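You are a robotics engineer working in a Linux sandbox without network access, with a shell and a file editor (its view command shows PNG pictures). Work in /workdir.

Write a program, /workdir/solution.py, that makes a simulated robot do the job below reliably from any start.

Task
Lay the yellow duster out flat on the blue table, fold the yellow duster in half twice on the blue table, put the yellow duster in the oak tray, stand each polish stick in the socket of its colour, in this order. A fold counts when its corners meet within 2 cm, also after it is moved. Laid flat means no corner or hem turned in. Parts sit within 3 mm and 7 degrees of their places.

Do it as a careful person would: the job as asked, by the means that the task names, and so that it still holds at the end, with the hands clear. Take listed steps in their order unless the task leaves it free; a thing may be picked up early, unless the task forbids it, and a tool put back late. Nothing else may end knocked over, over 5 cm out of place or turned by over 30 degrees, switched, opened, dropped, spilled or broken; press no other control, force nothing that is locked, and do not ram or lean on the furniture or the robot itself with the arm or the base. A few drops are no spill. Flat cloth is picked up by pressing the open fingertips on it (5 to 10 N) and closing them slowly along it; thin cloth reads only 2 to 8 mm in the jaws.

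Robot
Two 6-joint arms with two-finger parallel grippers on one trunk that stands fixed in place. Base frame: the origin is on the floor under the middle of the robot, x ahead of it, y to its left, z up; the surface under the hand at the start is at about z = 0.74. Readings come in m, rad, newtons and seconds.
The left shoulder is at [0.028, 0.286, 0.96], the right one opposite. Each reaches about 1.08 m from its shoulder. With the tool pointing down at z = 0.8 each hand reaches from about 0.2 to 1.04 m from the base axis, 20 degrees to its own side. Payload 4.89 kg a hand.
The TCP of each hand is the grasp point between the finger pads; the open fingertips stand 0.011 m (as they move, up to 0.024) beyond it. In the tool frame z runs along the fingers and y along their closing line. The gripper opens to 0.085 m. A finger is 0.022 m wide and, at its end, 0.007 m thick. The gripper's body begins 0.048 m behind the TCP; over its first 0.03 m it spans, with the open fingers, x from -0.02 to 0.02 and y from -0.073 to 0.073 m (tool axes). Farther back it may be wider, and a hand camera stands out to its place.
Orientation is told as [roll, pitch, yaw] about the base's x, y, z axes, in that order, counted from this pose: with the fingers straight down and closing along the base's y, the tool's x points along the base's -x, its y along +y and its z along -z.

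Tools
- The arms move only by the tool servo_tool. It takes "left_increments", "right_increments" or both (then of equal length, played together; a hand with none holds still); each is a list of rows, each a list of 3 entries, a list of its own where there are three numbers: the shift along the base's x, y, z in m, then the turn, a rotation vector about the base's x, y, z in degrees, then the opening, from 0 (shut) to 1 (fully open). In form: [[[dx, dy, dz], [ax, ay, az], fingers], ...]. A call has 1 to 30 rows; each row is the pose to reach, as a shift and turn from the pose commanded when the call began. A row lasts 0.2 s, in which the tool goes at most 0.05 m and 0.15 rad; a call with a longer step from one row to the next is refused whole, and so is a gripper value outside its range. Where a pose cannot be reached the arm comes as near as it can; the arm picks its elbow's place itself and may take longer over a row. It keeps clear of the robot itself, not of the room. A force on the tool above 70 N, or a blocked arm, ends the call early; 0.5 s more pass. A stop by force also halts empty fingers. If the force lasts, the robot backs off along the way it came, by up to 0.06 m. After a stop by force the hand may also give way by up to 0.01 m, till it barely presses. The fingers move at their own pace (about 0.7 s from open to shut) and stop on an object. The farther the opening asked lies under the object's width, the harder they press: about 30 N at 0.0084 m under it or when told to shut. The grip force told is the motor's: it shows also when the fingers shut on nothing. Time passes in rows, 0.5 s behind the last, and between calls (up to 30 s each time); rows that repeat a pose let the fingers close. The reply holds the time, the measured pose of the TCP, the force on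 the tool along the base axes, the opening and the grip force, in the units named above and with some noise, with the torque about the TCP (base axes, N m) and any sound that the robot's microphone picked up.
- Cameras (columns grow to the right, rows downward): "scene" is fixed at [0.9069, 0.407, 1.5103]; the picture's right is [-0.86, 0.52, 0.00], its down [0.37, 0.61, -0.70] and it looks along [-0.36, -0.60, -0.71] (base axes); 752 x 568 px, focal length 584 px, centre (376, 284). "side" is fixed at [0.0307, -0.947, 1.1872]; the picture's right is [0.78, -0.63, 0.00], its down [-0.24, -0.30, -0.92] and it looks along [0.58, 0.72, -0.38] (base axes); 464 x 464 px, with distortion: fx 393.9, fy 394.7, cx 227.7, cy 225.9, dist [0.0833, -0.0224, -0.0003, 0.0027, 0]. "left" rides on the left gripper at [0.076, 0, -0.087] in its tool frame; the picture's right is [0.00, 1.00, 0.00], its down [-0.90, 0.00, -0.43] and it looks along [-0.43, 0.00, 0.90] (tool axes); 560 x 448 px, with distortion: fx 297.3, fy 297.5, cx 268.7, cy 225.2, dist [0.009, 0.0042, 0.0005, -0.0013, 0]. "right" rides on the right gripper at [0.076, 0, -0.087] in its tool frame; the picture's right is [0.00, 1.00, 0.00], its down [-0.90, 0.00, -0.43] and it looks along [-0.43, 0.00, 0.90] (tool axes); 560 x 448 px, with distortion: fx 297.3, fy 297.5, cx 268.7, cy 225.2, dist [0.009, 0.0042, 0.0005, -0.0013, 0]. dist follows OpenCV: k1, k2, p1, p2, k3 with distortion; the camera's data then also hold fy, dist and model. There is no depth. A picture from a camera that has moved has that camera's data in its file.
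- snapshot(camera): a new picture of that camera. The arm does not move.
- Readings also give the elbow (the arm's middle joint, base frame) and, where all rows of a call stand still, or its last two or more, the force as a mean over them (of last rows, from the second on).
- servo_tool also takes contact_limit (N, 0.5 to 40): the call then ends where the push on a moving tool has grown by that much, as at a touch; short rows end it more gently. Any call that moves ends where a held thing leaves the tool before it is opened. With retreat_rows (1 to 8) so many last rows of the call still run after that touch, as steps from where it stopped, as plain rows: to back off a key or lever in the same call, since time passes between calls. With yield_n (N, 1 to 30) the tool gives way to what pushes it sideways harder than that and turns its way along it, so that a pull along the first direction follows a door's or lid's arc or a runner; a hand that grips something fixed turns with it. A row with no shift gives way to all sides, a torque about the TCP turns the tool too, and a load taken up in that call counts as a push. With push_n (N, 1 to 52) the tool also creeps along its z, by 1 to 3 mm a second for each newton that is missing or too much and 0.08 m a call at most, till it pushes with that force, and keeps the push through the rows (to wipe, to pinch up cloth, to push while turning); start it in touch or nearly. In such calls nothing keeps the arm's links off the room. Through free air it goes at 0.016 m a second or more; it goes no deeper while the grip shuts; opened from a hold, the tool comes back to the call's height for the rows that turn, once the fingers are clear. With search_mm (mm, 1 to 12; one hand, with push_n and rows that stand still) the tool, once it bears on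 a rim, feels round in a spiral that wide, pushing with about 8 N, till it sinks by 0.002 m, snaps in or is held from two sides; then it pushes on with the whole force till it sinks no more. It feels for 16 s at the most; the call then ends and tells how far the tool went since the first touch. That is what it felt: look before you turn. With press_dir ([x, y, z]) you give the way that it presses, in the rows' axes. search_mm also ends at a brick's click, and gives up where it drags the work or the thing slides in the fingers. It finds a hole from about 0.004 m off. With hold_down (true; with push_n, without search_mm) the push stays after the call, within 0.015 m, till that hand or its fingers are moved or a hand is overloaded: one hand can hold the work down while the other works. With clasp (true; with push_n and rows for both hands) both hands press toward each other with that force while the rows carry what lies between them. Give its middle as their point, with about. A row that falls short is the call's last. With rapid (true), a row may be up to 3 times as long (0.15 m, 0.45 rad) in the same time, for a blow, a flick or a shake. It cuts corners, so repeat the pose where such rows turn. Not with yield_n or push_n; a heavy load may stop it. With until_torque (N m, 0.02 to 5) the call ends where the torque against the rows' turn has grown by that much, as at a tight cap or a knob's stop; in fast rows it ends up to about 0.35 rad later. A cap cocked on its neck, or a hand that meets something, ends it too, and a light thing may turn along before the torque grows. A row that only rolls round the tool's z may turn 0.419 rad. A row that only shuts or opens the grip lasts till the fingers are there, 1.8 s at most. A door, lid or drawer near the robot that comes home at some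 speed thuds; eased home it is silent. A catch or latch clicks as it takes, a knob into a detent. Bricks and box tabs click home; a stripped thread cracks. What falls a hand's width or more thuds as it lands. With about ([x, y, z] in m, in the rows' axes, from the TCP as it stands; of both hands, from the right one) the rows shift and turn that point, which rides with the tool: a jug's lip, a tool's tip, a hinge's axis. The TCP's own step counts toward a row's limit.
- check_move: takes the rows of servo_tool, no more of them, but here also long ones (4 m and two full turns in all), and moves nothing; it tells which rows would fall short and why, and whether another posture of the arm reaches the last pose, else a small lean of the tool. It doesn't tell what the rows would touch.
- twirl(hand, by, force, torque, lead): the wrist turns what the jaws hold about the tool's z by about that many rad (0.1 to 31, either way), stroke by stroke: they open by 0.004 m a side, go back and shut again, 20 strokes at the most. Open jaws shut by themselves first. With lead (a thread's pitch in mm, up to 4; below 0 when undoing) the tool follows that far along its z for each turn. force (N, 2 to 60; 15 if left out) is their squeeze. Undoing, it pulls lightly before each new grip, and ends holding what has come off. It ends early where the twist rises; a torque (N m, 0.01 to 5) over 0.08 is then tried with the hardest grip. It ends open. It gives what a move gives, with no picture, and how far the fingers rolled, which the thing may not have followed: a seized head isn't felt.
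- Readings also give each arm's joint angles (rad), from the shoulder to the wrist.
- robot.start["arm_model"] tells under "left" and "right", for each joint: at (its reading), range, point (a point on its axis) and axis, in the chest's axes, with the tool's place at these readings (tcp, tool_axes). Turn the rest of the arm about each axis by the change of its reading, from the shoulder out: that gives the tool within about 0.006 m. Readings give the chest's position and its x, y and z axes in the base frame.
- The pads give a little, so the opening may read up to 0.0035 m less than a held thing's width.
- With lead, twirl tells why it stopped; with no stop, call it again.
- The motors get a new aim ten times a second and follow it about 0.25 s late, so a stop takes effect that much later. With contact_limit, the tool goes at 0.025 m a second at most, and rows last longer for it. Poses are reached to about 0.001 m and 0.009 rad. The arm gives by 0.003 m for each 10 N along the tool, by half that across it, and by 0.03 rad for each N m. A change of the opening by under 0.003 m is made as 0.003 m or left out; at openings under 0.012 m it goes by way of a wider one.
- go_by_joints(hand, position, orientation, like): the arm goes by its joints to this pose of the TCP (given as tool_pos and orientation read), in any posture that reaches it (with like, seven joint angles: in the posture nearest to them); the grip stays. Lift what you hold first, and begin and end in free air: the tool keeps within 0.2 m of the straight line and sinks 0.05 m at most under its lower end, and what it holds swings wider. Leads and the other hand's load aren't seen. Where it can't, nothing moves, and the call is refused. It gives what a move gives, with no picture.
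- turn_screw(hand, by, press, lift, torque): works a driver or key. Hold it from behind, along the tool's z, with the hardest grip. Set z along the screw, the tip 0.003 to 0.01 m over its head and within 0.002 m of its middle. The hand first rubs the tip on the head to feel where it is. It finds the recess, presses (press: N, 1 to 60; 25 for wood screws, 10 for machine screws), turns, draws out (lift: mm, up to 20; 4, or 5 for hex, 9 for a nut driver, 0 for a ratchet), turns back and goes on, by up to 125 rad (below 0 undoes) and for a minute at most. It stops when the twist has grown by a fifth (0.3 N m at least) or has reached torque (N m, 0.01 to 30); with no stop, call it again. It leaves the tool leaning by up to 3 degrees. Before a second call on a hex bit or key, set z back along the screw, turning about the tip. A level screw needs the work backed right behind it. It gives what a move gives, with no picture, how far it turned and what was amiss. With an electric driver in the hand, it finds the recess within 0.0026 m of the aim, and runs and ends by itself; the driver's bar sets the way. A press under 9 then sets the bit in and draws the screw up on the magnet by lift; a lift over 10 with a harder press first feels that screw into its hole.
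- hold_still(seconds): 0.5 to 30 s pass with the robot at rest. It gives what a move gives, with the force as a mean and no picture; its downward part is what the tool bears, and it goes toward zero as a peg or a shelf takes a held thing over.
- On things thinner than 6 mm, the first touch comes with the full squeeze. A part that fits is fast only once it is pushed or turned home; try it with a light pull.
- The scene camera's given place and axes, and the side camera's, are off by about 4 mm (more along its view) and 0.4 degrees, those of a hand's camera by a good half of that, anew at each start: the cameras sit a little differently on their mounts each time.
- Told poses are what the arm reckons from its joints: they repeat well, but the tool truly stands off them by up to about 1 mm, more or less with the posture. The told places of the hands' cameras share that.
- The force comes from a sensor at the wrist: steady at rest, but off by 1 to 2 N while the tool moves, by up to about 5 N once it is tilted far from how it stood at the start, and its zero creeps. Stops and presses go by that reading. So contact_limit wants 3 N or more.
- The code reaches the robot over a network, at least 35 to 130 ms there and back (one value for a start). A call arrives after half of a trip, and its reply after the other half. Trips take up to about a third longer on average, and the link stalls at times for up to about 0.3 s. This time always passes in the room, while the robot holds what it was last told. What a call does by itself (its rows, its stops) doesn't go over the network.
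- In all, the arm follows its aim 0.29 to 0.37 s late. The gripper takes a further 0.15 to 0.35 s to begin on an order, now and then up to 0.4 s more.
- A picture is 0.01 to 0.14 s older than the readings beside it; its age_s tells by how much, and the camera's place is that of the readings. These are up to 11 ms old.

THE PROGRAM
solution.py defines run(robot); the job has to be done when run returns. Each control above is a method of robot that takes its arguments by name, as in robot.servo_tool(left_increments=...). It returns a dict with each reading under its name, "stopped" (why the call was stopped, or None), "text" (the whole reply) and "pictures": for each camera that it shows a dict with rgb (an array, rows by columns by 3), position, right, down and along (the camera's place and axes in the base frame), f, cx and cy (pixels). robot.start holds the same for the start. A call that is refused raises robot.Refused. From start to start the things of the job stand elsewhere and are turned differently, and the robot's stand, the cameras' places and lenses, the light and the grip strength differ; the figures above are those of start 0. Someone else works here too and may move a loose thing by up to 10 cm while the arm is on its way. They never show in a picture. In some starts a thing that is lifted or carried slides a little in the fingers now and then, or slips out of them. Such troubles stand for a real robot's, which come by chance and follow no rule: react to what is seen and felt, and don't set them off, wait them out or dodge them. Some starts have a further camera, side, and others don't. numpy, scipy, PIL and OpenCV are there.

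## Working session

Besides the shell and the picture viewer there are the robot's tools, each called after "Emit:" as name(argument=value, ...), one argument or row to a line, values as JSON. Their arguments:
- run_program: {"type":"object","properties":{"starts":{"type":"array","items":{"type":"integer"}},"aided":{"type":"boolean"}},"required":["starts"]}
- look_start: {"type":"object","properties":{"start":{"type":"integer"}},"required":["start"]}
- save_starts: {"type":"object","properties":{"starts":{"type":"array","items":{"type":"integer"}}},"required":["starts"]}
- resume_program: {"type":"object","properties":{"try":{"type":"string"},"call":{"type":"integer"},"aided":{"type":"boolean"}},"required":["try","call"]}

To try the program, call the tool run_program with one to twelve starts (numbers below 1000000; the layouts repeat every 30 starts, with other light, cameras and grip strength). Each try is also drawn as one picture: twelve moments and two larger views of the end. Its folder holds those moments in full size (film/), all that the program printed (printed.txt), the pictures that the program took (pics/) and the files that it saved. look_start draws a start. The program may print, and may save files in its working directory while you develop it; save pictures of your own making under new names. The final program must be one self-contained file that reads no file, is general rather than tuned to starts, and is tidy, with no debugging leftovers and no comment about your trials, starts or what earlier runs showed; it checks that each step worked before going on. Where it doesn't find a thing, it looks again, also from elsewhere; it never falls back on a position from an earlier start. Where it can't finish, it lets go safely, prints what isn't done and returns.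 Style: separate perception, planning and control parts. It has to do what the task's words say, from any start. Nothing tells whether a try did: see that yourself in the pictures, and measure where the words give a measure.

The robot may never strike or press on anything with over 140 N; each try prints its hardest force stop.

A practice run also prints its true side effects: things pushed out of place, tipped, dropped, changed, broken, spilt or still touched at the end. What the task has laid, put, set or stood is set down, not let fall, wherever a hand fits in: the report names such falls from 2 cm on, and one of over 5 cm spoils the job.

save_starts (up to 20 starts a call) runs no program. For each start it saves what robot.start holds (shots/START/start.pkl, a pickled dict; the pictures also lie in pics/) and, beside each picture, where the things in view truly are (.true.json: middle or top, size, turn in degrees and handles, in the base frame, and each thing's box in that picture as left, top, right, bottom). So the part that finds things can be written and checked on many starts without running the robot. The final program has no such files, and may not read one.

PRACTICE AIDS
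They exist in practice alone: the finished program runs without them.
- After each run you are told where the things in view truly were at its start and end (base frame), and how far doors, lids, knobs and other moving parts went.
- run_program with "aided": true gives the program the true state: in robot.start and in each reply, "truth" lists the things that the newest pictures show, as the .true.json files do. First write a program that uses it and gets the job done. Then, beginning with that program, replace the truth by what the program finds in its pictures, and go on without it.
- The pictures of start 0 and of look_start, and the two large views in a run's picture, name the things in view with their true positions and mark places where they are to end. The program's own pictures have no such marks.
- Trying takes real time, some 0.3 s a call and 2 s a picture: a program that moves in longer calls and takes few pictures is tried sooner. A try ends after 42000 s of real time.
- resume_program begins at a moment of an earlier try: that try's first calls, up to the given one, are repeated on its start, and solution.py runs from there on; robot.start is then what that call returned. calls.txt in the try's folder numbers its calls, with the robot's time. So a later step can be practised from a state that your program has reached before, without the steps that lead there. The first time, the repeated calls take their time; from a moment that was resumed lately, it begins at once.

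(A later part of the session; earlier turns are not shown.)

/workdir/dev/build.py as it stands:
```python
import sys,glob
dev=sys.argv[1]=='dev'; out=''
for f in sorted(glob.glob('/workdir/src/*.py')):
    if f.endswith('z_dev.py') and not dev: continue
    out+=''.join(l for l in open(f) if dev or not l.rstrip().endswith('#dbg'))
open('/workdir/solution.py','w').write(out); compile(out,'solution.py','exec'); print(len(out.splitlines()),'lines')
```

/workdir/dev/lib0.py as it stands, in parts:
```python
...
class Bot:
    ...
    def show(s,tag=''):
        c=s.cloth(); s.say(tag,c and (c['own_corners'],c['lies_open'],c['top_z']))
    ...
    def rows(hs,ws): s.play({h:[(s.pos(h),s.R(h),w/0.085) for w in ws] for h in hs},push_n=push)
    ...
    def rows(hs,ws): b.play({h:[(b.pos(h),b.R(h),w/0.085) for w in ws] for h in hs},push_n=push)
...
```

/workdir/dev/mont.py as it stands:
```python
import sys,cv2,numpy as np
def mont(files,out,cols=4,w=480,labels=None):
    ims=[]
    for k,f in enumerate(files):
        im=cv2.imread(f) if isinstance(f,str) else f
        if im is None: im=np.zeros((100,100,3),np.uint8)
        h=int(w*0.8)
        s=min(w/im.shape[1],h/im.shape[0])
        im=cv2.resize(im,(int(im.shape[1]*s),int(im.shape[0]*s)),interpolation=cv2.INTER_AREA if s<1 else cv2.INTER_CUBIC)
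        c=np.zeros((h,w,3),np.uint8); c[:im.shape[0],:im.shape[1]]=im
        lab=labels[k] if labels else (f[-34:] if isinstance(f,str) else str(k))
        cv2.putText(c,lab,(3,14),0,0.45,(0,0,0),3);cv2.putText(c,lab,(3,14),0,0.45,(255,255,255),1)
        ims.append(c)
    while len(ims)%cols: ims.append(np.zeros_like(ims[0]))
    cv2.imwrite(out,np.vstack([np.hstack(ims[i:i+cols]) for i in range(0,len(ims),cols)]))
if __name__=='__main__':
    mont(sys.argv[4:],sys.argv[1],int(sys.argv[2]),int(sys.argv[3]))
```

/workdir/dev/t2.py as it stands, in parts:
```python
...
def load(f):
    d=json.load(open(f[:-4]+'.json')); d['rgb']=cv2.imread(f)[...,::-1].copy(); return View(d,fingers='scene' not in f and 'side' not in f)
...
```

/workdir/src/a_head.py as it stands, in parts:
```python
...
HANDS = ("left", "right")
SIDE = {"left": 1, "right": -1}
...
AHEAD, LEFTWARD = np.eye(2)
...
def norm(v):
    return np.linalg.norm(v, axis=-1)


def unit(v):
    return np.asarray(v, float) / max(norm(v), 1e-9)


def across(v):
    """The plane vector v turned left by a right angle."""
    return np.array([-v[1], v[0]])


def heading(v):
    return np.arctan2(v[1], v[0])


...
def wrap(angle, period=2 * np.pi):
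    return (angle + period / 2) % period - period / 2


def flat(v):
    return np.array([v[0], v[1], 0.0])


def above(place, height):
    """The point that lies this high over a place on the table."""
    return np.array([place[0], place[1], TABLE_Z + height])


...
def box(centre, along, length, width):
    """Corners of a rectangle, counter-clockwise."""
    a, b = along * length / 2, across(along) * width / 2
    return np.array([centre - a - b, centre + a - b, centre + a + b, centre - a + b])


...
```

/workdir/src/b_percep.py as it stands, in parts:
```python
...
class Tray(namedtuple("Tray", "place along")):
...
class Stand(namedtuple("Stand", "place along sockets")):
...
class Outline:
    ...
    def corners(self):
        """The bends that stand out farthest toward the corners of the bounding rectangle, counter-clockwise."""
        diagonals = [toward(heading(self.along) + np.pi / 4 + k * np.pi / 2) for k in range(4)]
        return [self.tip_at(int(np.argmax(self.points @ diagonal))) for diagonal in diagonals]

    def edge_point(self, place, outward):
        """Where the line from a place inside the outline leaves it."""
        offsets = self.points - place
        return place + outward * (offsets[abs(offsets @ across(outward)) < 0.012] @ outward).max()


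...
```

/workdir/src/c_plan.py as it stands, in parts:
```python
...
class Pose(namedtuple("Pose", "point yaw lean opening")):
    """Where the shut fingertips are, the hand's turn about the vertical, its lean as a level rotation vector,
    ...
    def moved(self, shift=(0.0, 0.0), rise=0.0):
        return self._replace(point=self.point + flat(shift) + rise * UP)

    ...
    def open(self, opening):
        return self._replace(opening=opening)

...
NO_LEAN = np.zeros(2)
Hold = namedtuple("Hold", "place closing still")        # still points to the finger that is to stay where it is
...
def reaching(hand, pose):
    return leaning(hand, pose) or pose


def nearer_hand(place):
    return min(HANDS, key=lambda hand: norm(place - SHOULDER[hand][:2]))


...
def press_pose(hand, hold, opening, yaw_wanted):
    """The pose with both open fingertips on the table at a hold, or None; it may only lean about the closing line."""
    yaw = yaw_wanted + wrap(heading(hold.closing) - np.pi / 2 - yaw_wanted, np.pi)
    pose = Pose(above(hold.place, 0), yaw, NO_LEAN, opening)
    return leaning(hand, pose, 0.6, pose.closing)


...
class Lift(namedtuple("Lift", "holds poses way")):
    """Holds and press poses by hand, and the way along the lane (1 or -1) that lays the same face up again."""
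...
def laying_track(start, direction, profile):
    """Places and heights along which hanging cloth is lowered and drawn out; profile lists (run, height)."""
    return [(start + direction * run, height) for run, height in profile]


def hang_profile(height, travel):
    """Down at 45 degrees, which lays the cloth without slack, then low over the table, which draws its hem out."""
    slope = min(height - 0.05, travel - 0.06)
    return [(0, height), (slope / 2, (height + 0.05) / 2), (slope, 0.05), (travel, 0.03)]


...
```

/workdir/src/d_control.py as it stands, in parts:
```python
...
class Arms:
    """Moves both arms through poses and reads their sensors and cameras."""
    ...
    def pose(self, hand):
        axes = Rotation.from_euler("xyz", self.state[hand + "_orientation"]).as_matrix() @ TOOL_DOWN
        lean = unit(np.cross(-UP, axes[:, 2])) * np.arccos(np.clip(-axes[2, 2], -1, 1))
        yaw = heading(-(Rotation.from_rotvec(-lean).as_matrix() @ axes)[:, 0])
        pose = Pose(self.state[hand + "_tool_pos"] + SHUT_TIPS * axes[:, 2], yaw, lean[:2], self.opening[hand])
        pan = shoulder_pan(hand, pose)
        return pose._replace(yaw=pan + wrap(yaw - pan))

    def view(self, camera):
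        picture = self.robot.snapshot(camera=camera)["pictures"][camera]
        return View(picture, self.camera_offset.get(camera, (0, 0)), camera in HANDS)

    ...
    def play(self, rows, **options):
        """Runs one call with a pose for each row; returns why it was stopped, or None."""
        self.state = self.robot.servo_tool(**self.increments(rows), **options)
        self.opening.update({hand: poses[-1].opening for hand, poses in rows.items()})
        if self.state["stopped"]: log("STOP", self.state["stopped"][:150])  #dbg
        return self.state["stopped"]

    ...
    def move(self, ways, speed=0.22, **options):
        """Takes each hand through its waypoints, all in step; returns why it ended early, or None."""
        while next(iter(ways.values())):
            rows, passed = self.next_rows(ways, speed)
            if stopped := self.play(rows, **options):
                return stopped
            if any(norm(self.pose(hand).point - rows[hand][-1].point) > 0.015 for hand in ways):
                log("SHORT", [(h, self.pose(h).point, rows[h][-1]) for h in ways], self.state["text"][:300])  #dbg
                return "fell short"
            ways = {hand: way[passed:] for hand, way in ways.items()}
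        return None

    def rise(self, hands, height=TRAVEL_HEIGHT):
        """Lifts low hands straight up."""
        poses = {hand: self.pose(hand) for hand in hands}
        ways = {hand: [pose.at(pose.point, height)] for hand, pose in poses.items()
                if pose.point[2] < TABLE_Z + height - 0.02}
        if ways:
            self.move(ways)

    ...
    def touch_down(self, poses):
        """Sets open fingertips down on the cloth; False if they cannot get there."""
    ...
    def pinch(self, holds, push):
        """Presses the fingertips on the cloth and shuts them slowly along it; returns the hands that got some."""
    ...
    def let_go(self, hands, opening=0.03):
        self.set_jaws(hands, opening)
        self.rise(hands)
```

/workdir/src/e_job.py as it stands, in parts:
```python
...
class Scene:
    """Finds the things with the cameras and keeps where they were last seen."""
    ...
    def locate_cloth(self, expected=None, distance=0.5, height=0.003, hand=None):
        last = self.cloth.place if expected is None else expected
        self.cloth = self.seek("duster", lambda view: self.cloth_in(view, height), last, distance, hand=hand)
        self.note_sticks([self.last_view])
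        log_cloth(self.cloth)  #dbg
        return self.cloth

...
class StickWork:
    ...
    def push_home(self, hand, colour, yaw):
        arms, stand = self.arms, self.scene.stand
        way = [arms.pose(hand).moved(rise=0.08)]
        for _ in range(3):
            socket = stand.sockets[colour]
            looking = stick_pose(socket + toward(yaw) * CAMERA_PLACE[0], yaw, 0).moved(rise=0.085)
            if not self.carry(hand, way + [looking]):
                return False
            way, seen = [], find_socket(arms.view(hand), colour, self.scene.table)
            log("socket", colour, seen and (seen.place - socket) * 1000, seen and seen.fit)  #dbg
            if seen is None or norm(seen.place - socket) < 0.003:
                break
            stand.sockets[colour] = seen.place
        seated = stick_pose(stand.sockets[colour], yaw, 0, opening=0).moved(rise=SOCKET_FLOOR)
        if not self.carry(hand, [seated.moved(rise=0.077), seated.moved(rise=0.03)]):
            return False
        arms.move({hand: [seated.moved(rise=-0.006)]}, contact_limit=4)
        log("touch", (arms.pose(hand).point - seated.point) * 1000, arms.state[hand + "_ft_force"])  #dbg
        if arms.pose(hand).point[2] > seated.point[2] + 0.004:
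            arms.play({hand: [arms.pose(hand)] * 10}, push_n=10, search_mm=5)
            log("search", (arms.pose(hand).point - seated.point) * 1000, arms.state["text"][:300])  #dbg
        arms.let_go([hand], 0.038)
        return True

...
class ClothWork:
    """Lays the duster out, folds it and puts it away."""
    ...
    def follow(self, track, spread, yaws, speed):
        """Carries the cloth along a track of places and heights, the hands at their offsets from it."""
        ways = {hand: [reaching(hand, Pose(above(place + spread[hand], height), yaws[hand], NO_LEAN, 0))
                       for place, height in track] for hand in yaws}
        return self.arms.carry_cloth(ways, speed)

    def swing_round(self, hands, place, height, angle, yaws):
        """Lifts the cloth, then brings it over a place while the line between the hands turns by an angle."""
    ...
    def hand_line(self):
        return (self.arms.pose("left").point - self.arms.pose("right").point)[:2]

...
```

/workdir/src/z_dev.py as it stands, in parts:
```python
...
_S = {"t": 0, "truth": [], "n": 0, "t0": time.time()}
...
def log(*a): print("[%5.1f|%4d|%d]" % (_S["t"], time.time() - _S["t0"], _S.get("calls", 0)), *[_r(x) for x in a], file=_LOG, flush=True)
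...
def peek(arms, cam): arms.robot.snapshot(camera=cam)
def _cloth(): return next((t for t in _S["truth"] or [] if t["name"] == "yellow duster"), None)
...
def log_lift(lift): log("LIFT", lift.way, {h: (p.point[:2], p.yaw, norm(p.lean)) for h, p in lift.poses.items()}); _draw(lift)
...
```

View /workdir/v/a.jpg

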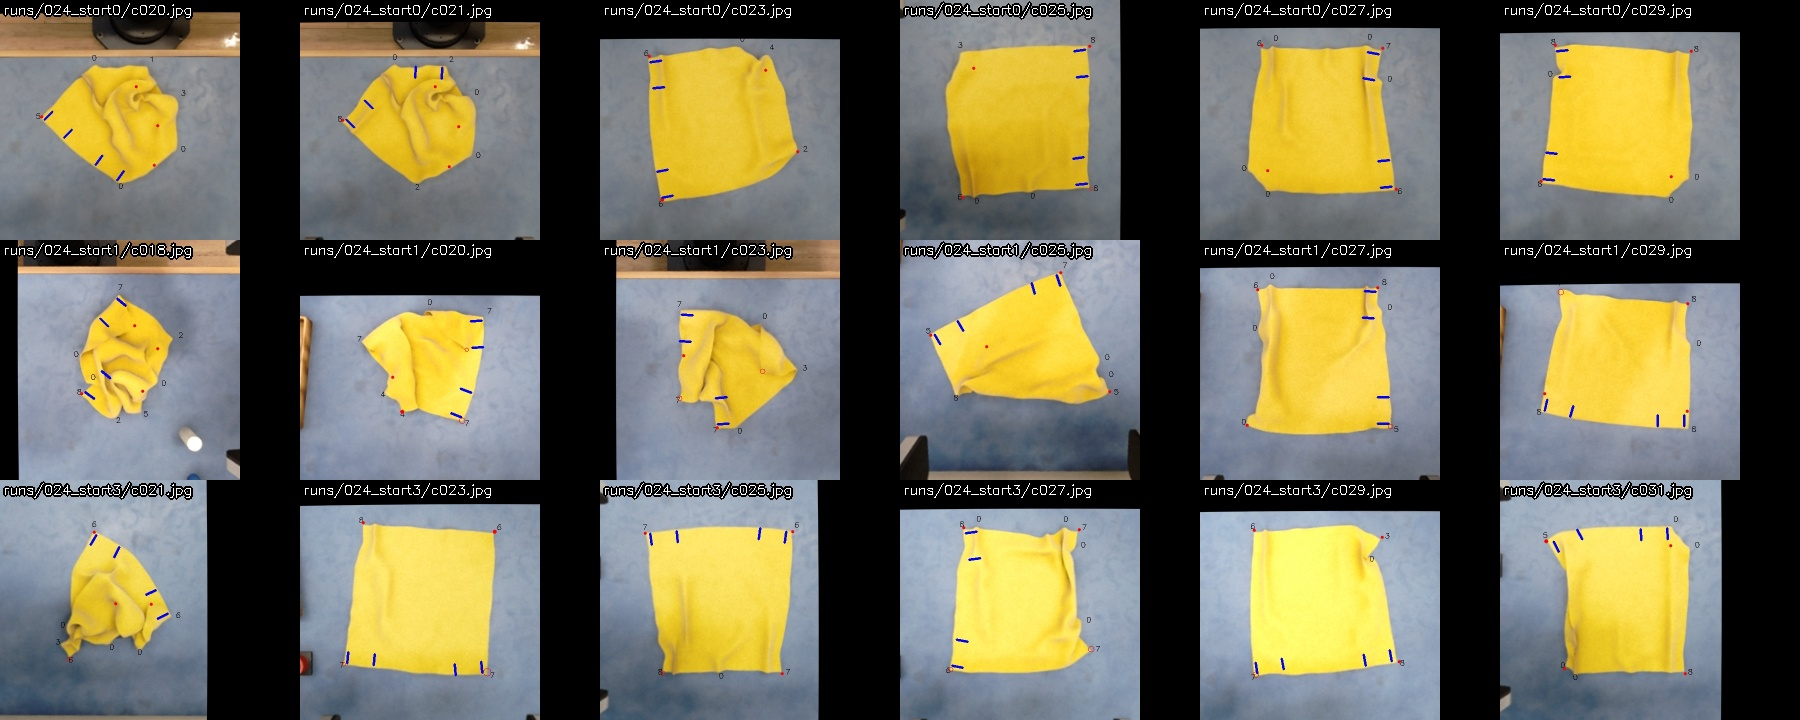

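View /workdir/v/b.jpg

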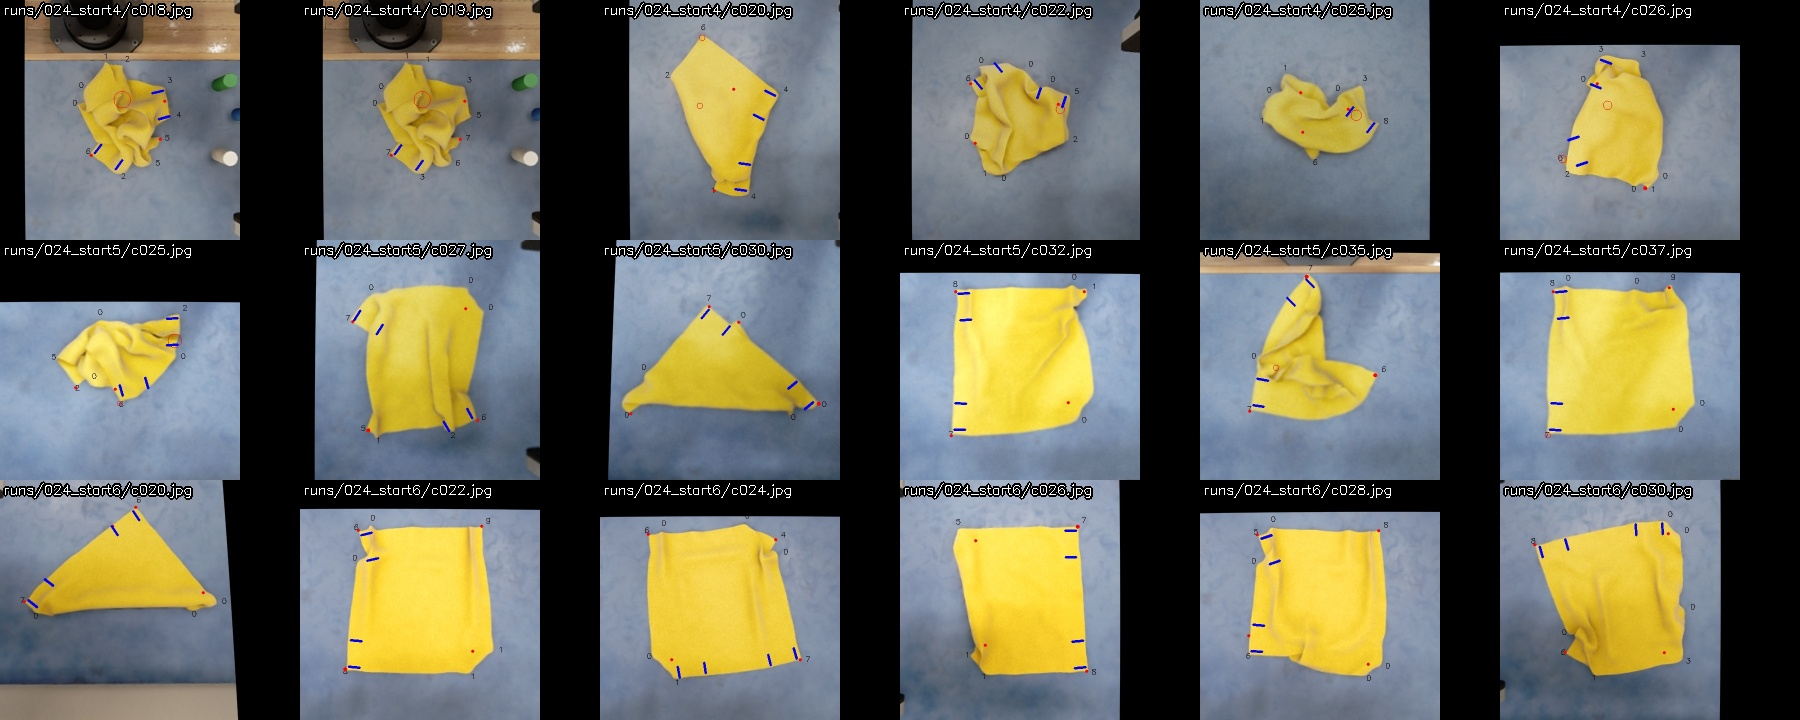

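```bash
cd /workdir
python3 - <<'E'
import re
p='src/d_control.py'; s=open(p).read()
s=s.replace('''if self.state["stopped"]: log("STOP", self.state["stopped"][:150])  #dbg''','''if self.state["stopped"] and "as was asked" not in self.state["stopped"]: log("STOP", self.state["stopped"].split(";")[0][11:90])  #dbg''')
s=s.replace('''log("SHORT", [(h, self.pose(h).point, rows[h][-1]) for h in ways], self.state["text"][:300])  #dbg''','''log("SHORT", [(h, self.pose(h).point, rows[h][-1].point) for h in ways])  #dbg''')
s=re.sub(r'        log\("check".*\n','',s)
open(p,'w').write(s)
p='src/e_job.py'; s=open(p).read()
s=s.replace(', arms.state["text"][:300])',')')
open(p,'w').write(s)
E
cat > dev/x0.py <<'E'
# helpers for cloth experiments (exec'd inside the dev build's namespace)
def setup(robot):
    arms = Arms(robot); sc = Scene.__new__(Scene); sc.arms = arms; sc.sticks = {}
    arms.view("scene"); T = {t["name"]: t for t in _S["truth"]}
    tb = np.array(T["blue table"]["top"][:2]); sc.table = box(tb, AHEAD, 0.68, 1.21)
    sc.tray = Tray(np.array(T["oak tray"]["centre"][:2]) if "oak tray" in T else tb + [-.19, -.3], AHEAD); sc.stand = Stand(tb + [-.01, -.29], LEFTWARD, {})
    sc.note_sticks = lambda v: None
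    sc.locate_cloth(np.array(T["yellow duster"]["centre"][:2]))
    return arms, sc
def true_corners(): return np.array(_cloth()["own_corners"])
def press_drag(arms, spots, shift, push=3, opening=0.03, speed=0.06, yaws=None):
    """spots: hand -> place; shift: vector or hand -> vector"""
    shift = shift if isinstance(shift, dict) else {h: shift for h in spots}
    poses = {h: reaching(h, Pose(above(p, 0), (yaws or {}).get(h, 0.0), NO_LEAN, opening)) for h, p in spots.items()}
    arms.touch_down(poses); st = {h: arms.pose(h) for h in spots}
    n = min(25, int(max(norm(s) for s in shift.values()) / speed / .2) + 1)
    arms.play({h: [st[h]] * 5 + [st[h].moved(shift[h] * k / n) for k in range(1, n + 1)] for h in spots}, push_n=push)
    log("drag", {h: (arms.state[h + "_ft_force"], arms.pose(h).point) for h in spots})
    arms.rise(list(spots))
E
cat > dev/entry.py <<'E'
exec(open("/workdir/dev/x0.py").read())
def entry(robot):
    arms, sc = setup(robot)
    o = sc.cloth; C = true_corners()[:, :2]; mid = o.place
    k = int(np.argmin(norm(C - mid))); far = C[(k + 2) % 4]; d = unit(far - C[k]); log("tucked", k, C[k], d)
    h = nearer_hand(far)
    press_drag(arms, {h: far - d * 0.06}, d * 0.08, yaws={h: wrap(heading(d), np.pi)})
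    o = sc.locate_cloth(mid + d * .08); C = true_corners()[:, :2]; far = C[(k + 2) % 4]
    fold = o.edge_point(o.place, -d); log("fold", fold, C[k])
    g = "left" if h == "right" else "right"
    press_drag(arms, {h: far - d * 0.06, g: fold + d * 0.01}, d * 0.05, yaws={x: wrap(heading(d), np.pi) for x in HANDS}, opening=0.014)
    sc.locate_cloth(o.place + d * .05)
E
python3 dev/build.py dev; grep -n "" runs/024_start0/calls.txt | sed -n 154,158p | cut -c1-100
```

```text
1452 lines
154:154 310.5 s servo_tool
155:155 310.6 s snapshot
156:156 311.1 s check_move
157:157 316.0 s servo_tool
158:158 318.1 s servo_tool
```

Emit:
resume_program(
  try="024_start0",
  call=155,
  aided=true,
)

```text
start 0: the program ran to its end; ended at 341 s after 17 calls; force stops 0; side effects: none; picture: runs/025_start0/film.png
truly, at the start (base frame, m): yellow duster middle [0.487, -0.053, 0.76], its own corners [[0.517, 0.044, 0.742], [0.574, -0.115, 0.741], [0.405, -0.068, 0.77], [0.454, 0.042, 0.741]], 35% lying open; blue table top [0.698, -0.255, 0.74], turned -90.0 degrees; duster tray top [0.517, -0.584, 0.745], turned -97.0 degrees; red polish stick middle [0.795, 0.106, 0.77], turned 141.0 degrees; white polish stick middle [0.885, -0.003, 0.77], turned 74.0 degrees; green polish stick middle [0.699, 0.087, 0.77], turned -125.0 degrees; blue polish stick middle [0.632, 0.179, 0.77], turned -30.0 degrees; polish stick stand middle [0.688, -0.545, 0.754], turned -90.0 degrees; oak tray middle [0.517, -0.584, 0.754], turned -97.0 degrees
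truly, at the end (base frame, m): yellow duster middle [0.467, -0.179, 0.74], its own corners [[0.598, -0.338, 0.741], [0.328, -0.313, 0.705], [0.335, -0.019, 0.737], [0.586, -0.08, 0.741]], 96% lying open; blue table top [0.698, -0.255, 0.74], turned -90.0 degrees; duster tray top [0.517, -0.584, 0.745], turned -97.0 degrees; red polish stick middle [0.589, 0.275, 0.77], turned 142.0 degrees; white polish stick middle [0.887, -0.425, 0.77], turned 74.0 degrees; green polish stick middle [0.548, 0.215, 0.77], turned -124.0 degrees; blue polish stick middle [0.628, 0.215, 0.77], turned -31.0 degrees
```

```bash
cd /workdir && cut -c1-220 runs/025_start0/log.txt; python3 dev/mont.py v/a.jpg 3 480 runs/025_start0/c*.jpg
```

```text
[311.9|1479|3] CLOTH pic2 cover 0.92 rect 294 x 293 fill 0.93 whole 1 sides [265, 271, 255, 287] diag [373, 389] blunt [0, 2, 0, 2] ang [97, 90, 134, 93]
[311.9|1479|3]    true open 0.93 top 17 gaps [273, 396, 260, 272, 350, 254] z [1, 1, 1, 1]
[311.9|1479|3] tucked 3 [0.673, -0.003] [-0.75, -0.662]
[320.0|1507|6] drag {'right': [[1.3, 1.2, 2.9], [0.396, -0.248, 0.741]]}
[323.7|1514|9] CLOTH pic3 cover 0.98 rect 298 x 298 fill 0.95 whole 1 sides [272, 289, 289, 270] diag [407, 384] blunt [1, 0, 2, 0] ang [88, 105, 86, 182]
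[323.7|1514|9]    true open 0.99 top 7 gaps [293, 413, 260, 295, 364, 257] z [1, 1, 2, 1]
[323.7|1514|9] fold [0.641, -0.03] [0.622, -0.047]
[332.7|1542|12] drag {'right': [[0.8, 0.8, 3.4], [0.349, -0.274, 0.742]], 'left': [[0.7, 1.1, 2.2], [0.597, -0.069, 0.743]]}
[340.8|1559|16] CLOTH pic4 cover 0.90 rect 296 x 289 fill 0.92 whole 1 sides [286, 288, 254, 252] diag [403, 359] blunt [1, 0, 2, 0] ang [92, 102, 86, 135]
[340.8|1559|16]    true open 0.96 top 6 gaps [273, 413, 258, 295, 349, 258] z [1, -35, -3, 1]
[340.8|1559|16] read(), ns); ns["entry"](_Robot(robot))
                                                    ~~~~~~~~~~~^^^^^^^^^^^^^^^
  File "<string>", line 12, in entry
  File "solution.py", line 1040, in locate_cloth
    log_cloth(self.cloth)  #dbg
    ~~~~~~~~~^^^^^^^^^^^^
  File "solution.py", line 1420, in log_cloth
    _S["outline"] = o; _draw()
                       ~~~~~^^
  File "solution.py", line 1428, in _draw
    for i, k in enumerate(_cloth()["own_corners"]): cv2.circle(im, u(k), 3 + int((k[2] - .74) * 300), (0, 0, 255), 1 if k[2] > .745 else -1)
                                                    ~~~~~~~~~~^^^^^^^^^^^^^^^^^^^^^^^^^^^^^^^^^^^^^^^^^^^^^^^^^^^^^^^^^^^^^^^^^^^^^^^^^^^^^^
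cv2.error: OpenCV(4.12.0) /io/opencv/modules/imgproc/src/drawing.cpp:1912: error: (-215:Assertion failed) radius >= 0 && thickness <= MAX_THICKNESS && 0 <= shift && shift <= XY_SHIFT in function 'circle'


[340.8|1559|16] END
```

View /workdir/v/a.jpg

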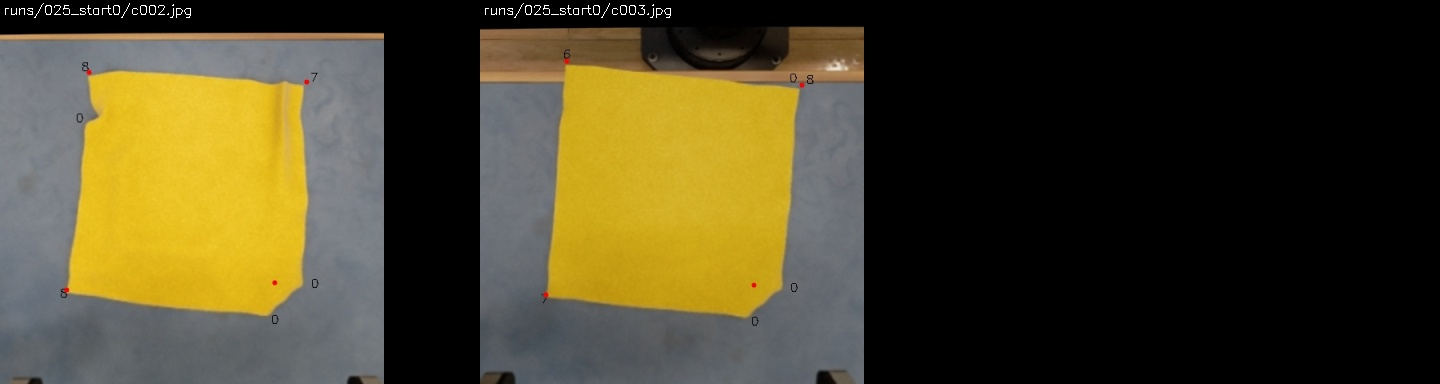

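```bash
cd /workdir && sed -i 's/3 + int((k\[2\] - .74) \* 300)/3 + int(abs(k[2] - .74) * 300)/' src/z_dev.py && cat >> dev/x0.py <<'E'
def edge_pair(o, outward):
    """corner tips (right-hand one, left-hand one) of the edge that faces outward, for laying with that edge ahead"""
    c = o.corners(); k = max(range(4), key=lambda k: -across(unit(c[(k + 1) % 4].place - c[k].place)) @ outward)
    return c[k], c[(k + 1) % 4]
def style_holds(a, b, style, w=0.046, inset=0.014, margin=0.009):
    holds = {}
    for tip, side, key in ((a, 0, "a"), (b, 1, "b")):
        along = tip.sides[side]; inward = across(along) * (1 - 2 * side)
        if style == "A": holds[key] = Hold(tip.place + along * (margin + w / 2) + inward * inset, along, along)
        else: holds[key] = Hold(tip.place + along * inset + inward * (margin + w / 2), inward, np.zeros(2))
    return holds
def hang_lay(arms, sc, a, b, style, flip=False, edge=True, w=0.046, low=0.03, run=0.46, speed=0.1, mid=None, push=7):
    H = style_holds(a, b, style, w); holds = dict(zip(HANDS if flip else HANDS[::-1], (H["a"], H["b"])))
    line = holds["left"].place - holds["right"].place; ang = wrap(np.pi / 2 - heading(line))
    end = {h: 0.0 if style == "A" else -SIDE[h] * np.pi / 2 for h in HANDS}
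    poses = {h: press_pose(h, holds[h], w, end[h] - ang) for h in HANDS}
    log_lift(Lift(holds, poses, 1))
    arms.touch_down(poses); got = arms.pinch(holds, push)
    if len(got) < 2: arms.let_go(HANDS); return None
    cw = ClothWork.__new__(ClothWork); cw.arms = arms; near = sc.table[:, 0].min()
    y = np.clip(0, sc.table[:, 1].min() + 0.7, 1) if mid is None else mid; p = lambda x: np.array([near + x, y])
    cw.swing_round(HANDS, p(0.08 if edge else 0.02), 0.36, ang, end)
    x0 = 0.08 if edge else 0.02
    arms.move({h: [Pose(above(p(x0) + LEFTWARD * SIDE[h] * .19, .36), end[h], NO_LEAN, 0)] for h in HANDS}, contact_limit=3.5)
    half = norm(cw.hand_line()) / 2 - 0.005; log("span", norm(cw.hand_line())); spread = {h: LEFTWARD * SIDE[h] * half for h in HANDS}
    if edge:
        cw.follow([(p(-0.05), 0.36), (p(-0.05), low + 0.02)], spread, end, 0.13); peek(arms, "scene")
        cw.follow([(p(0.0), low), (p(0.2), low)], spread, end, speed); peek(arms, "scene")
        cw.follow([(p(run), low)], spread, end, speed)
    else:
        peek(arms, "scene"); cw.follow(laying_track(p(0.02), AHEAD, hang_profile(0.36, run)), spread, end, 0.13)
    out = {h: LEFTWARD * SIDE[h] if style == "A" else AHEAD for h in HANDS}
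    cw.follow([(p(run), 0.005)], {h: spread[h] - 0.008 * out[h] * (style == "A") for h in HANDS}, end, 0.1)
    down = {h: arms.pose(h) for h in HANDS}
    arms.play({h: [down[h].moved(out[h] * (0.68 if style == "A" else 0.5) * x).open(x) for x in np.linspace(0.014, w, 6)] for h in HANDS})
    arms.rise(HANDS)
    return sc.locate_cloth(p(run - 0.14))
E
cat > dev/entry.py <<'E'
exec(open("/workdir/dev/x0.py").read())
def entry(robot):
    arms, sc = setup(robot)
    o = sc.cloth
    a, b = edge_pair(o, -LEFTWARD)
    o = hang_lay(arms, sc, a, b, "B", mid=-0.1)
    c = o.corners(); a, b = edge_pair(o, -AHEAD)
    press_drag(arms, {"left": a.place + [.04, -.04], "right": b.place + [.04, .04]}, -AHEAD * 0.1)
    sc.locate_cloth(o.place - AHEAD * .1)
E
python3 dev/build.py dev
cat > dev/show.sh <<'E'
#!/bin/bash
# show.sh run_dir [extra pictures]: compact log and montage
d=runs/$1; shift
cut -c1-200 $d/log.txt | sed 's/^\[ *\([0-9]*\)\.[0-9]|[ 0-9]*|\([0-9]*\)\]/[\1|\2]/; s/, / /g'
python3 dev/mont.py v/a.jpg ${COLS:-4} ${W:-380} $(ls $d/c*.jpg $( [ -n "$1" ] && ls $d/p*_$1.png | tail -n +2 ) | awk -F/ '{print substr($NF,2,3) " " $0}' | sort | cut -d' ' -f2)
E
chmod +x dev/show.sh
```

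```text
1452 lines
```

Emit:
resume_program(
  try="024_start0",
  call=155,
  aided=true,
)

```text
start 0: the program ran to its end; ended at 383 s after 29 calls; force stops 0; side effects: none; picture: runs/026_start0/film.png
truly, at the start (base frame, m): yellow duster middle [0.487, -0.053, 0.76], its own corners [[0.517, 0.044, 0.742], [0.574, -0.115, 0.741], [0.405, -0.068, 0.77], [0.454, 0.042, 0.741]], 35% lying open; blue table top [0.698, -0.255, 0.74], turned -90.0 degrees; duster tray top [0.517, -0.584, 0.745], turned -97.0 degrees; red polish stick middle [0.795, 0.106, 0.77], turned 141.0 degrees; white polish stick middle [0.885, -0.003, 0.77], turned 74.0 degrees; green polish stick middle [0.699, 0.087, 0.77], turned -125.0 degrees; blue polish stick middle [0.632, 0.179, 0.77], turned -30.0 degrees; polish stick stand middle [0.688, -0.545, 0.754], turned -90.0 degrees; oak tray middle [0.517, -0.584, 0.754], turned -97.0 degrees
truly, at the end (base frame, m): yellow duster middle [0.629, -0.104, 0.741], its own corners [[0.778, 0.04, 0.741], [0.776, -0.246, 0.743], [0.48, -0.25, 0.742], [0.481, 0.043, 0.741]], 100% lying open; blue table top [0.698, -0.255, 0.74], turned -90.0 degrees; duster tray top [0.517, -0.584, 0.745], turned -97.0 degrees; red polish stick middle [0.589, 0.275, 0.77], turned 142.0 degrees; white polish stick middle [0.887, -0.425, 0.77], turned 74.0 degrees; green polish stick middle [0.548, 0.215, 0.77], turned -124.0 degrees; blue polish stick middle [0.628, 0.215, 0.77], turned -31.0 degrees
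```

```bash
cd /workdir && dev/show.sh 026_start0 scene
```

```text
[311|3] CLOTH pic2 cover 0.92 rect 294 x 293 fill 0.93 whole 1 sides [265 271 254 287] diag [372 389] blunt [1 2 0 3] ang [96 91 135 92]
[311|3]    true open 0.93 top 17 gaps [273 396 260 272 350 254] z [1 1 1 1]
[311|3] LIFT 1 {'left': [[0.673 -0.228] -3.229 0.0] 'right': [[0.425 -0.2] 0.08 0.0]}
[336|7] pinch [['right' 0.002 30.0] ['left' 0.003 6.2]]
[338|8] again left 0.002 29.9
[346|10] span 0.267
[366|21] CLOTH pic5 cover 0.88 rect 298 x 275 fill 0.93 whole 1 sides [264 288 270 268] diag [383 388] blunt [2 2 0 3] ang [90 86 119 103]
[366|21]    true open 0.90 top 29 gaps [268 394 271 275 389 294] z [1 1 3 1]
[376|24] drag {'left': [[1.9 -0.2 3.4] [0.525 0.003 0.741]] 'right': [[1.1 0.1 2.0] [0.523 -0.205 0.741]]}
[382|28] CLOTH pic6 cover 0.99 rect 298 x 294 fill 0.98 whole 1 sides [289 291 283 289] diag [409 406] blunt [2 1 3 2] ang [89 102 96 88]
[382|28]    true open 1.00 top 7 gaps [286 415 297 296 412 293] z [1 3 2 1]
[382|28] END
```

View /workdir/v/a.jpg

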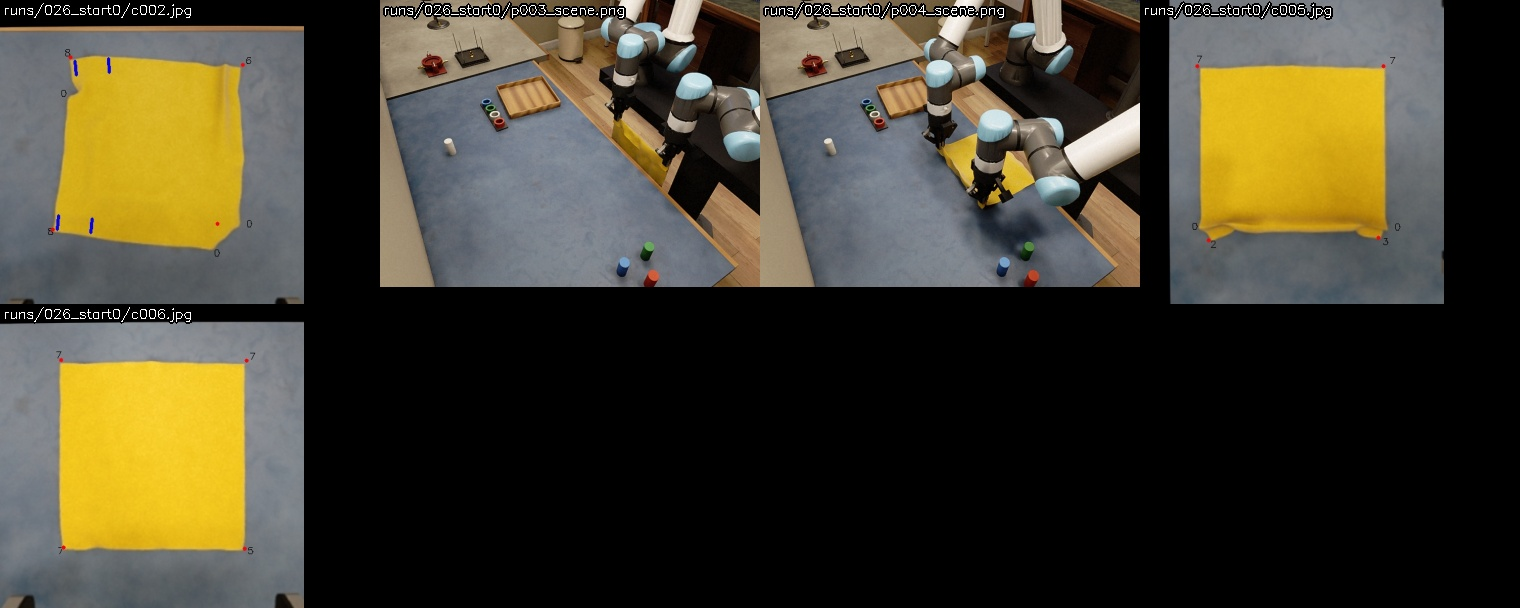

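```bash
cd /workdir
grep -c "held thing" runs/024_start*/log.txt; grep -H "held thing" runs/024_start*/log.txt | cut -c1-110; grep -E "pinch|span |STOP.*(above|70|force on the tool was)|SHORT|LIFT" runs/024_start4/log.txt | cut -c1-140 | head -30; grep -E "touch \[|camera off" runs/024_start[3456]/log.txt | cut -c10-100; python3 dev/mont.py v/a.jpg 4 420 runs/024_start4/p02[1347]_scene.png
```

```text
runs/024_start0/log.txt:1
runs/024_start1/log.txt:0
runs/024_start3/log.txt:0
runs/024_start4/log.txt:0
runs/024_start5/log.txt:4
runs/024_start6/log.txt:0
runs/024_start0/log.txt:[483.6|1962|236] STOP stopped in row 4 (right hand): the held thing left the tool; the
runs/024_start5/log.txt:[ 92.7| 172|55] STOP stopped in row 6 (right hand): the held thing left the tool; the 
runs/024_start5/log.txt:[122.2| 226|72] STOP stopped in row 5 (left hand): the held thing left the tool; the c
runs/024_start5/log.txt:[584.4|2428|285] STOP stopped in row 6 (right hand): the held thing left the tool; the
runs/024_start5/log.txt:[606.9|2456|295] STOP stopped in row 5 (right hand): the held thing left the tool; the
[ 96.7| 187|63] LIFT 1 {'right': [[0.557, 0.099], -0.628, 0.0], 'left': [[0.45, 0.203], 1.815, 0.0]}
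[108.4| 209|70] LIFT 1 {'right': [[0.553, 0.095], -0.64, 0.0], 'left': [[0.449, 0.2], 1.815, 0.0]}
[120.3| 228|77] LIFT 1 {'left': [[0.555, 0.095], -0.621, 0.0]}
[132.4| 277|80] pinch [['left', 0.003, 10.9]]
[154.5| 408|89] LIFT 1 {'right': [[0.861, 0.031], 1.428, 0.09], 'left': [[0.718, 0.074], 1.123, 0.0]}
[165.2| 457|92] pinch [['right', 0.003, 27.1], ['left', 0.003, 4.9]]
[167.9| 493|94] SHORT [['right', [0.843, 0.028, 0.797], [[0.385, -0.058, 1.1], 0.0, [0.0, 0.0], 0]], ['left', [0.729, 0.064, 0.794], [[0.385
[168.7| 503|95] SHORT [['right', [0.842, 0.029, 0.799], [[0.385, -0.058, 1.1], 0.0, [0.0, 0.0], 0]], ['left', [0.735, 0.064, 0.824], [[0.385
[169.6| 513|96] SHORT [['right', [0.839, 0.034, 0.812], [[0.385, -0.058, 1.1], 0.0, [0.0, 0.0], 0]], ['left', [0.739, 0.063, 0.852], [[0.385
[169.6| 513|96] span before 0.104
[170.7| 526|97] span 0.104 [[0.003, [-0.3, -0.5, 0.4]], [0.002, [-0.9, -0.3, 0.9]]]
[173.5| 558|99] SHORT [['right', [0.631, -0.009, 0.938], [[0.54, -0.045, 0.945], 0.0, [0.0, 0.0], 0]], ['left', [0.571, 0.061, 0.976], [[0.5
[174.7| 573|100] SHORT [['right', [0.593, -0.016, 0.961], [[0.695, -0.045, 0.79], 0.0, [0.0, 0.0], 0]], ['left', [0.541, 0.06, 0.999], [[0.6
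[175.6| 582|101] SHORT [['right', [0.583, -0.017, 0.968], [[0.743, -0.045, 0.785], 0.0, [0.003, -0.007], 0]], ['left', [0.53, 0.059, 1.007],
[177.0| 597|102] SHORT [['right', [0.632, -0.021, 0.93], [[0.885, -0.037, 0.745], 0.0, [0.013, -0.027], 0]], ['left', [0.585, 0.059, 0.968],
[178.5| 615|103] SHORT [['right', [0.678, -0.026, 0.889], [[0.885, -0.037, 0.745], 0.0, [0.013, -0.027], 0]], ['left', [0.639, 0.058, 0.928]
[180.6| 639|104] SHORT [['right', [0.73, -0.02, 0.868], [[0.885, -0.037, 0.745], 0.0, [0.013, -0.027], 0]], ['left', [0.662, 0.042, 0.899], 
[188.6| 662|109] LIFT -1 {'left': [[0.626, 0.086], -0.338, 0.0], 'right': [[0.583, -0.041], 0.703, 0.0]}
[198.7| 722|112] pinch [['left', 0.002, 7.7], ['right', 0.006, 9.1]]
[207.6| 809|115] SHORT [['left', [0.885, 0.05, 1.087], [[0.885, 0.051, 1.1], 0.0, [-0.147, -0.329], 0]], ['right', [0.877, -0.04, 1.087], [[
[209.5| 830|117] SHORT [['left', [0.882, 0.051, 1.102], [[0.885, 0.051, 1.1], 0.0, [-0.147, -0.329], 0]], ['right', [0.874, -0.041, 1.104], 
[209.5| 830|117] span before 0.092
[210.3| 839|118] span 0.093 [[0.002, [-0.3, -0.9, 0.4]], [0.002, [-0.2, 0.1, -0.6]]]
[213.1| 865|120] SHORT [['left', [0.74, 0.048, 0.947], [[0.425, 0.04, 0.77], 0.0, [0.0, 0.0], 0]], ['right', [0.724, -0.041, 0.949], [[0.425
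[213.9| 873|121] SHORT [['left', [0.741, 0.048, 0.947], [[0.425, 0.04, 0.77], 0.0, [0.0, 0.0], 0]], ['right', [0.724, -0.041, 0.949], [[0.42
[214.7| 881|122] SHORT [['left', [0.737, 0.045, 0.945], [[0.425, 0.04, 0.77], 0.0, [0.0, 0.0], 0]], ['right', [0.717, -0.039, 0.943], [[0.42
[215.6| 890|123] SHORT [['left', [0.733, 0.041, 0.949], [[0.425, 0.032, 0.745], 0.0, [0.0, 0.0], 0]], ['right', [0.705, -0.038, 0.927], [[0.
[216.6| 900|124] SHORT [['left', [0.711, 0.039, 0.934], [[0.425, 0.032, 0.745], 0.0, [0.0, 0.0], 0]], ['right', [0.675, -0.038, 0.909], [[0.
[217.9| 911|125] SHORT [['left', [0.673, 0.039, 0.909], [[0.425, 0.032, 0.745], 0.0, [0.0, 0.0], 0]], ['right', [0.635, -0.037, 0.882], [[0.
[228.0| 936|132] LIFT -1 {'left': [[0.686, 0.075], -0.665, 0.0]}
start3/log.txt:[374.9|1718|187] touch [-0.323, -0.47, 20.2] [0.5, 0.1, 1.6]
start3/log.txt:[413.2|1800|206] touch [0.079, 0.479, 19.4] [0.9, 0.1, 1.5]
start3/log.txt:[470.1|1923|234] touch [-0.137, -0.055, 20.4] [1.2, 0.0, 0.4]
start3/log.txt:[513.6|2006|252] touch [-0.681, 0.261, 25.9] [1.1, 0.3, 1.0]
start4/log.txt:[315.9|1441|173] touch [-0.28, 0.436, -0.7] [0.2, 0.2, -0.2]
start4/log.txt:[348.1|1497|189] touch [0.297, 0.835, 18.1] [-0.7, 1.5, 0.8]
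start4/log.txt:[382.6|1571|205] touch [0.152, 0.034, 0.0] [0.0, 0.9, 1.1]
start4/log.txt:[417.1|1649|222] touch [0.313, 0.01, 0.2] [-0.5, 1.0, 0.9]
start5/log.txt:[489.4|2256|239] touch [0.85, -0.108, 18.5] [0.5, 0.6, -0.8]
start5/log.txt:[516.3|2301|255] touch [-0.223, -0.538, 17.7] [-0.3, -1.1, -0.3]
start5/log.txt:[552.9|2361|272] touch [-0.174, 0.092, 19.7] [0.6, 0.7, 1.2]
start5/log.txt:[638.4|2513|310] touch [0.645, 0.224, 20.2] [-0.5, 0.3, 0.2]
start6/log.txt:[391.2|1683|187] touch [-1.395, 0.942, 17.5] [-1.0, -0.1, -0.6]
start6/log.txt:[414.7|1732|203] touch [-0.619, -0.656, -0.5] [-0.8, 0.1, 0.5]
start6/log.txt:[448.8|1795|219] touch [-0.26, 0.167, 20.5] [-0.4, 0.6, 0.1]
start6/log.txt:[486.4|1873|236] touch [0.279, 0.025, 19.9] [0.0, 0.6, 0.0]
```

View /workdir/v/a.jpg

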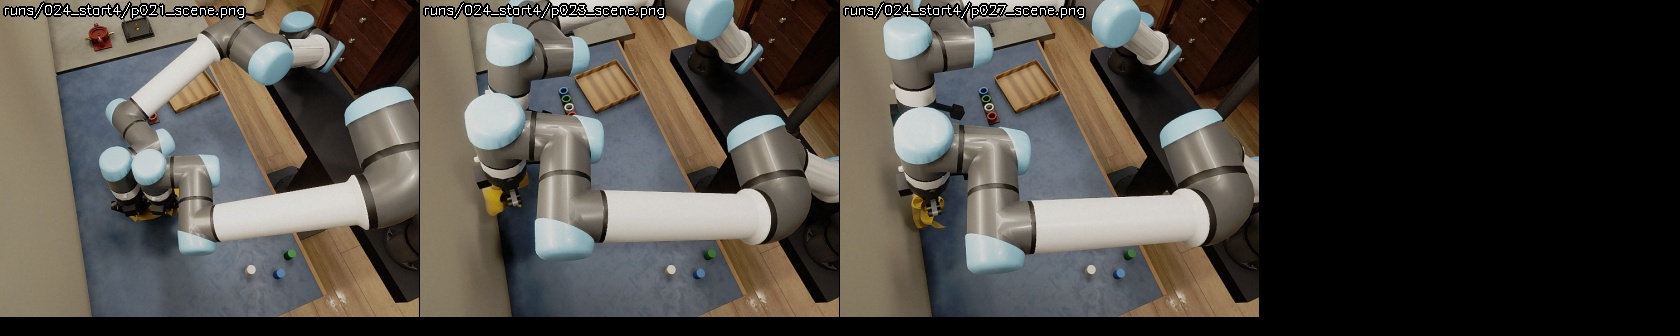

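```bash
cd /workdir && python3 - <<'E'
import pickle,numpy as np
np.set_printoptions(precision=3,suppress=True)
s=pickle.load(open('shots/0/start.pkl','rb'))
for h in ('left','right'):
    m=s['arm_model'][h]; print(h,{k:v for k,v in m.items() if k!='joints'} if isinstance(m,dict) else None)
    for j in m['joints']: print('  ',{k:np.round(v,3).tolist() for k,v in j.items()})
for n in (1,2,7,20):
    s=pickle.load(open(f'shots/{n}/start.pkl','rb')); print(n,s['chest position'],s['arm_model']['left']['joints'][0]['point'])
E
head -c 600 runs/024_start4/calls.txt; ls runs/024_start4 | grep -v -E "^(p|c)[0-9]"
```

```text
left {'at': [0.2344, 0.07871, 0.0, 1.66557, 1.74498, 1.57027, 0.23457], 'range': [[-2.96706, 2.96706], [-1.65806, 1.95477], [0.0, 0.0], [0.03491, 2.86234], [-1.15192, 4.76475], [-2.96706, 2.96706], [-3.05433, 3.05433]], 'point': [[0.06, 0.42, 0.0], [0.028, 0.2858, 0.0], [0.028, 0.2858, 0.0], [0.0909, 0.4054, 0.4237], [0.4665, 0.3158, 0.356], [0.437, 0.1922, 0.356], [0.5343, 0.169, 0.2561]], 'axis': [[0.0, 0.0, -1.0], [0.2322, 0.9727, 0.0], [0.0, 0.0, 0.0], [0.2322, 0.9727, 0.0], [-0.2322, -0.9727, 0.0], [0.9727, -0.2322, 0.0007], [-0.0006, 0.0006, 1.0]], 'slides': [False, False, False, False, False, False, False], 'tcp': [0.5344, 0.1689, 0.114], 'tool_axes': [[-1.0, -0.0002, -0.0006], [-0.0002, 1.0, -0.0006], [0.0006, -0.0006, -1.0]]}
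1 2.9 s servo_tool
2 2.9 s snapshot
3 6.2 s servo_tool
4 6.2 s snapshot
5 10.0 s servo_tool
6 10.1 s snapshot
7 12.5 s servo_tool
8 12.5 s snapshot
9 14.8 s servo_tool
10 14.8 s snapshot
11 17.4 s servo_tool
12 17.4 s snapshot
13 21.3 s servo_tool
14 21.3 s snapshot
15 22.7 s servo_tool
16 22.8 s snapshot
17 25.7 s servo_tool
18 25.8 s snapshot
19 27.6 s servo_tool
20 29.7 s servo_tool
21 31.7 s servo_tool
22 34.9 s servo_tool
23 36.5 s servo_tool
24 37.8 s servo_tool
25 38.8 s servo_tool
26 40.0 s servo_tool
27 40.1 s snapshot
28 41.6 s servo_tool
29 41.6 s snapshot
30 43.4 s servo_tool
31 45calls.txt
film
film.png
log.txt
pics
printed.txt
solution.pyTraceback (most recent call last):
  File "<stdin>", line 6, in <module>
KeyError: 'joints'
```

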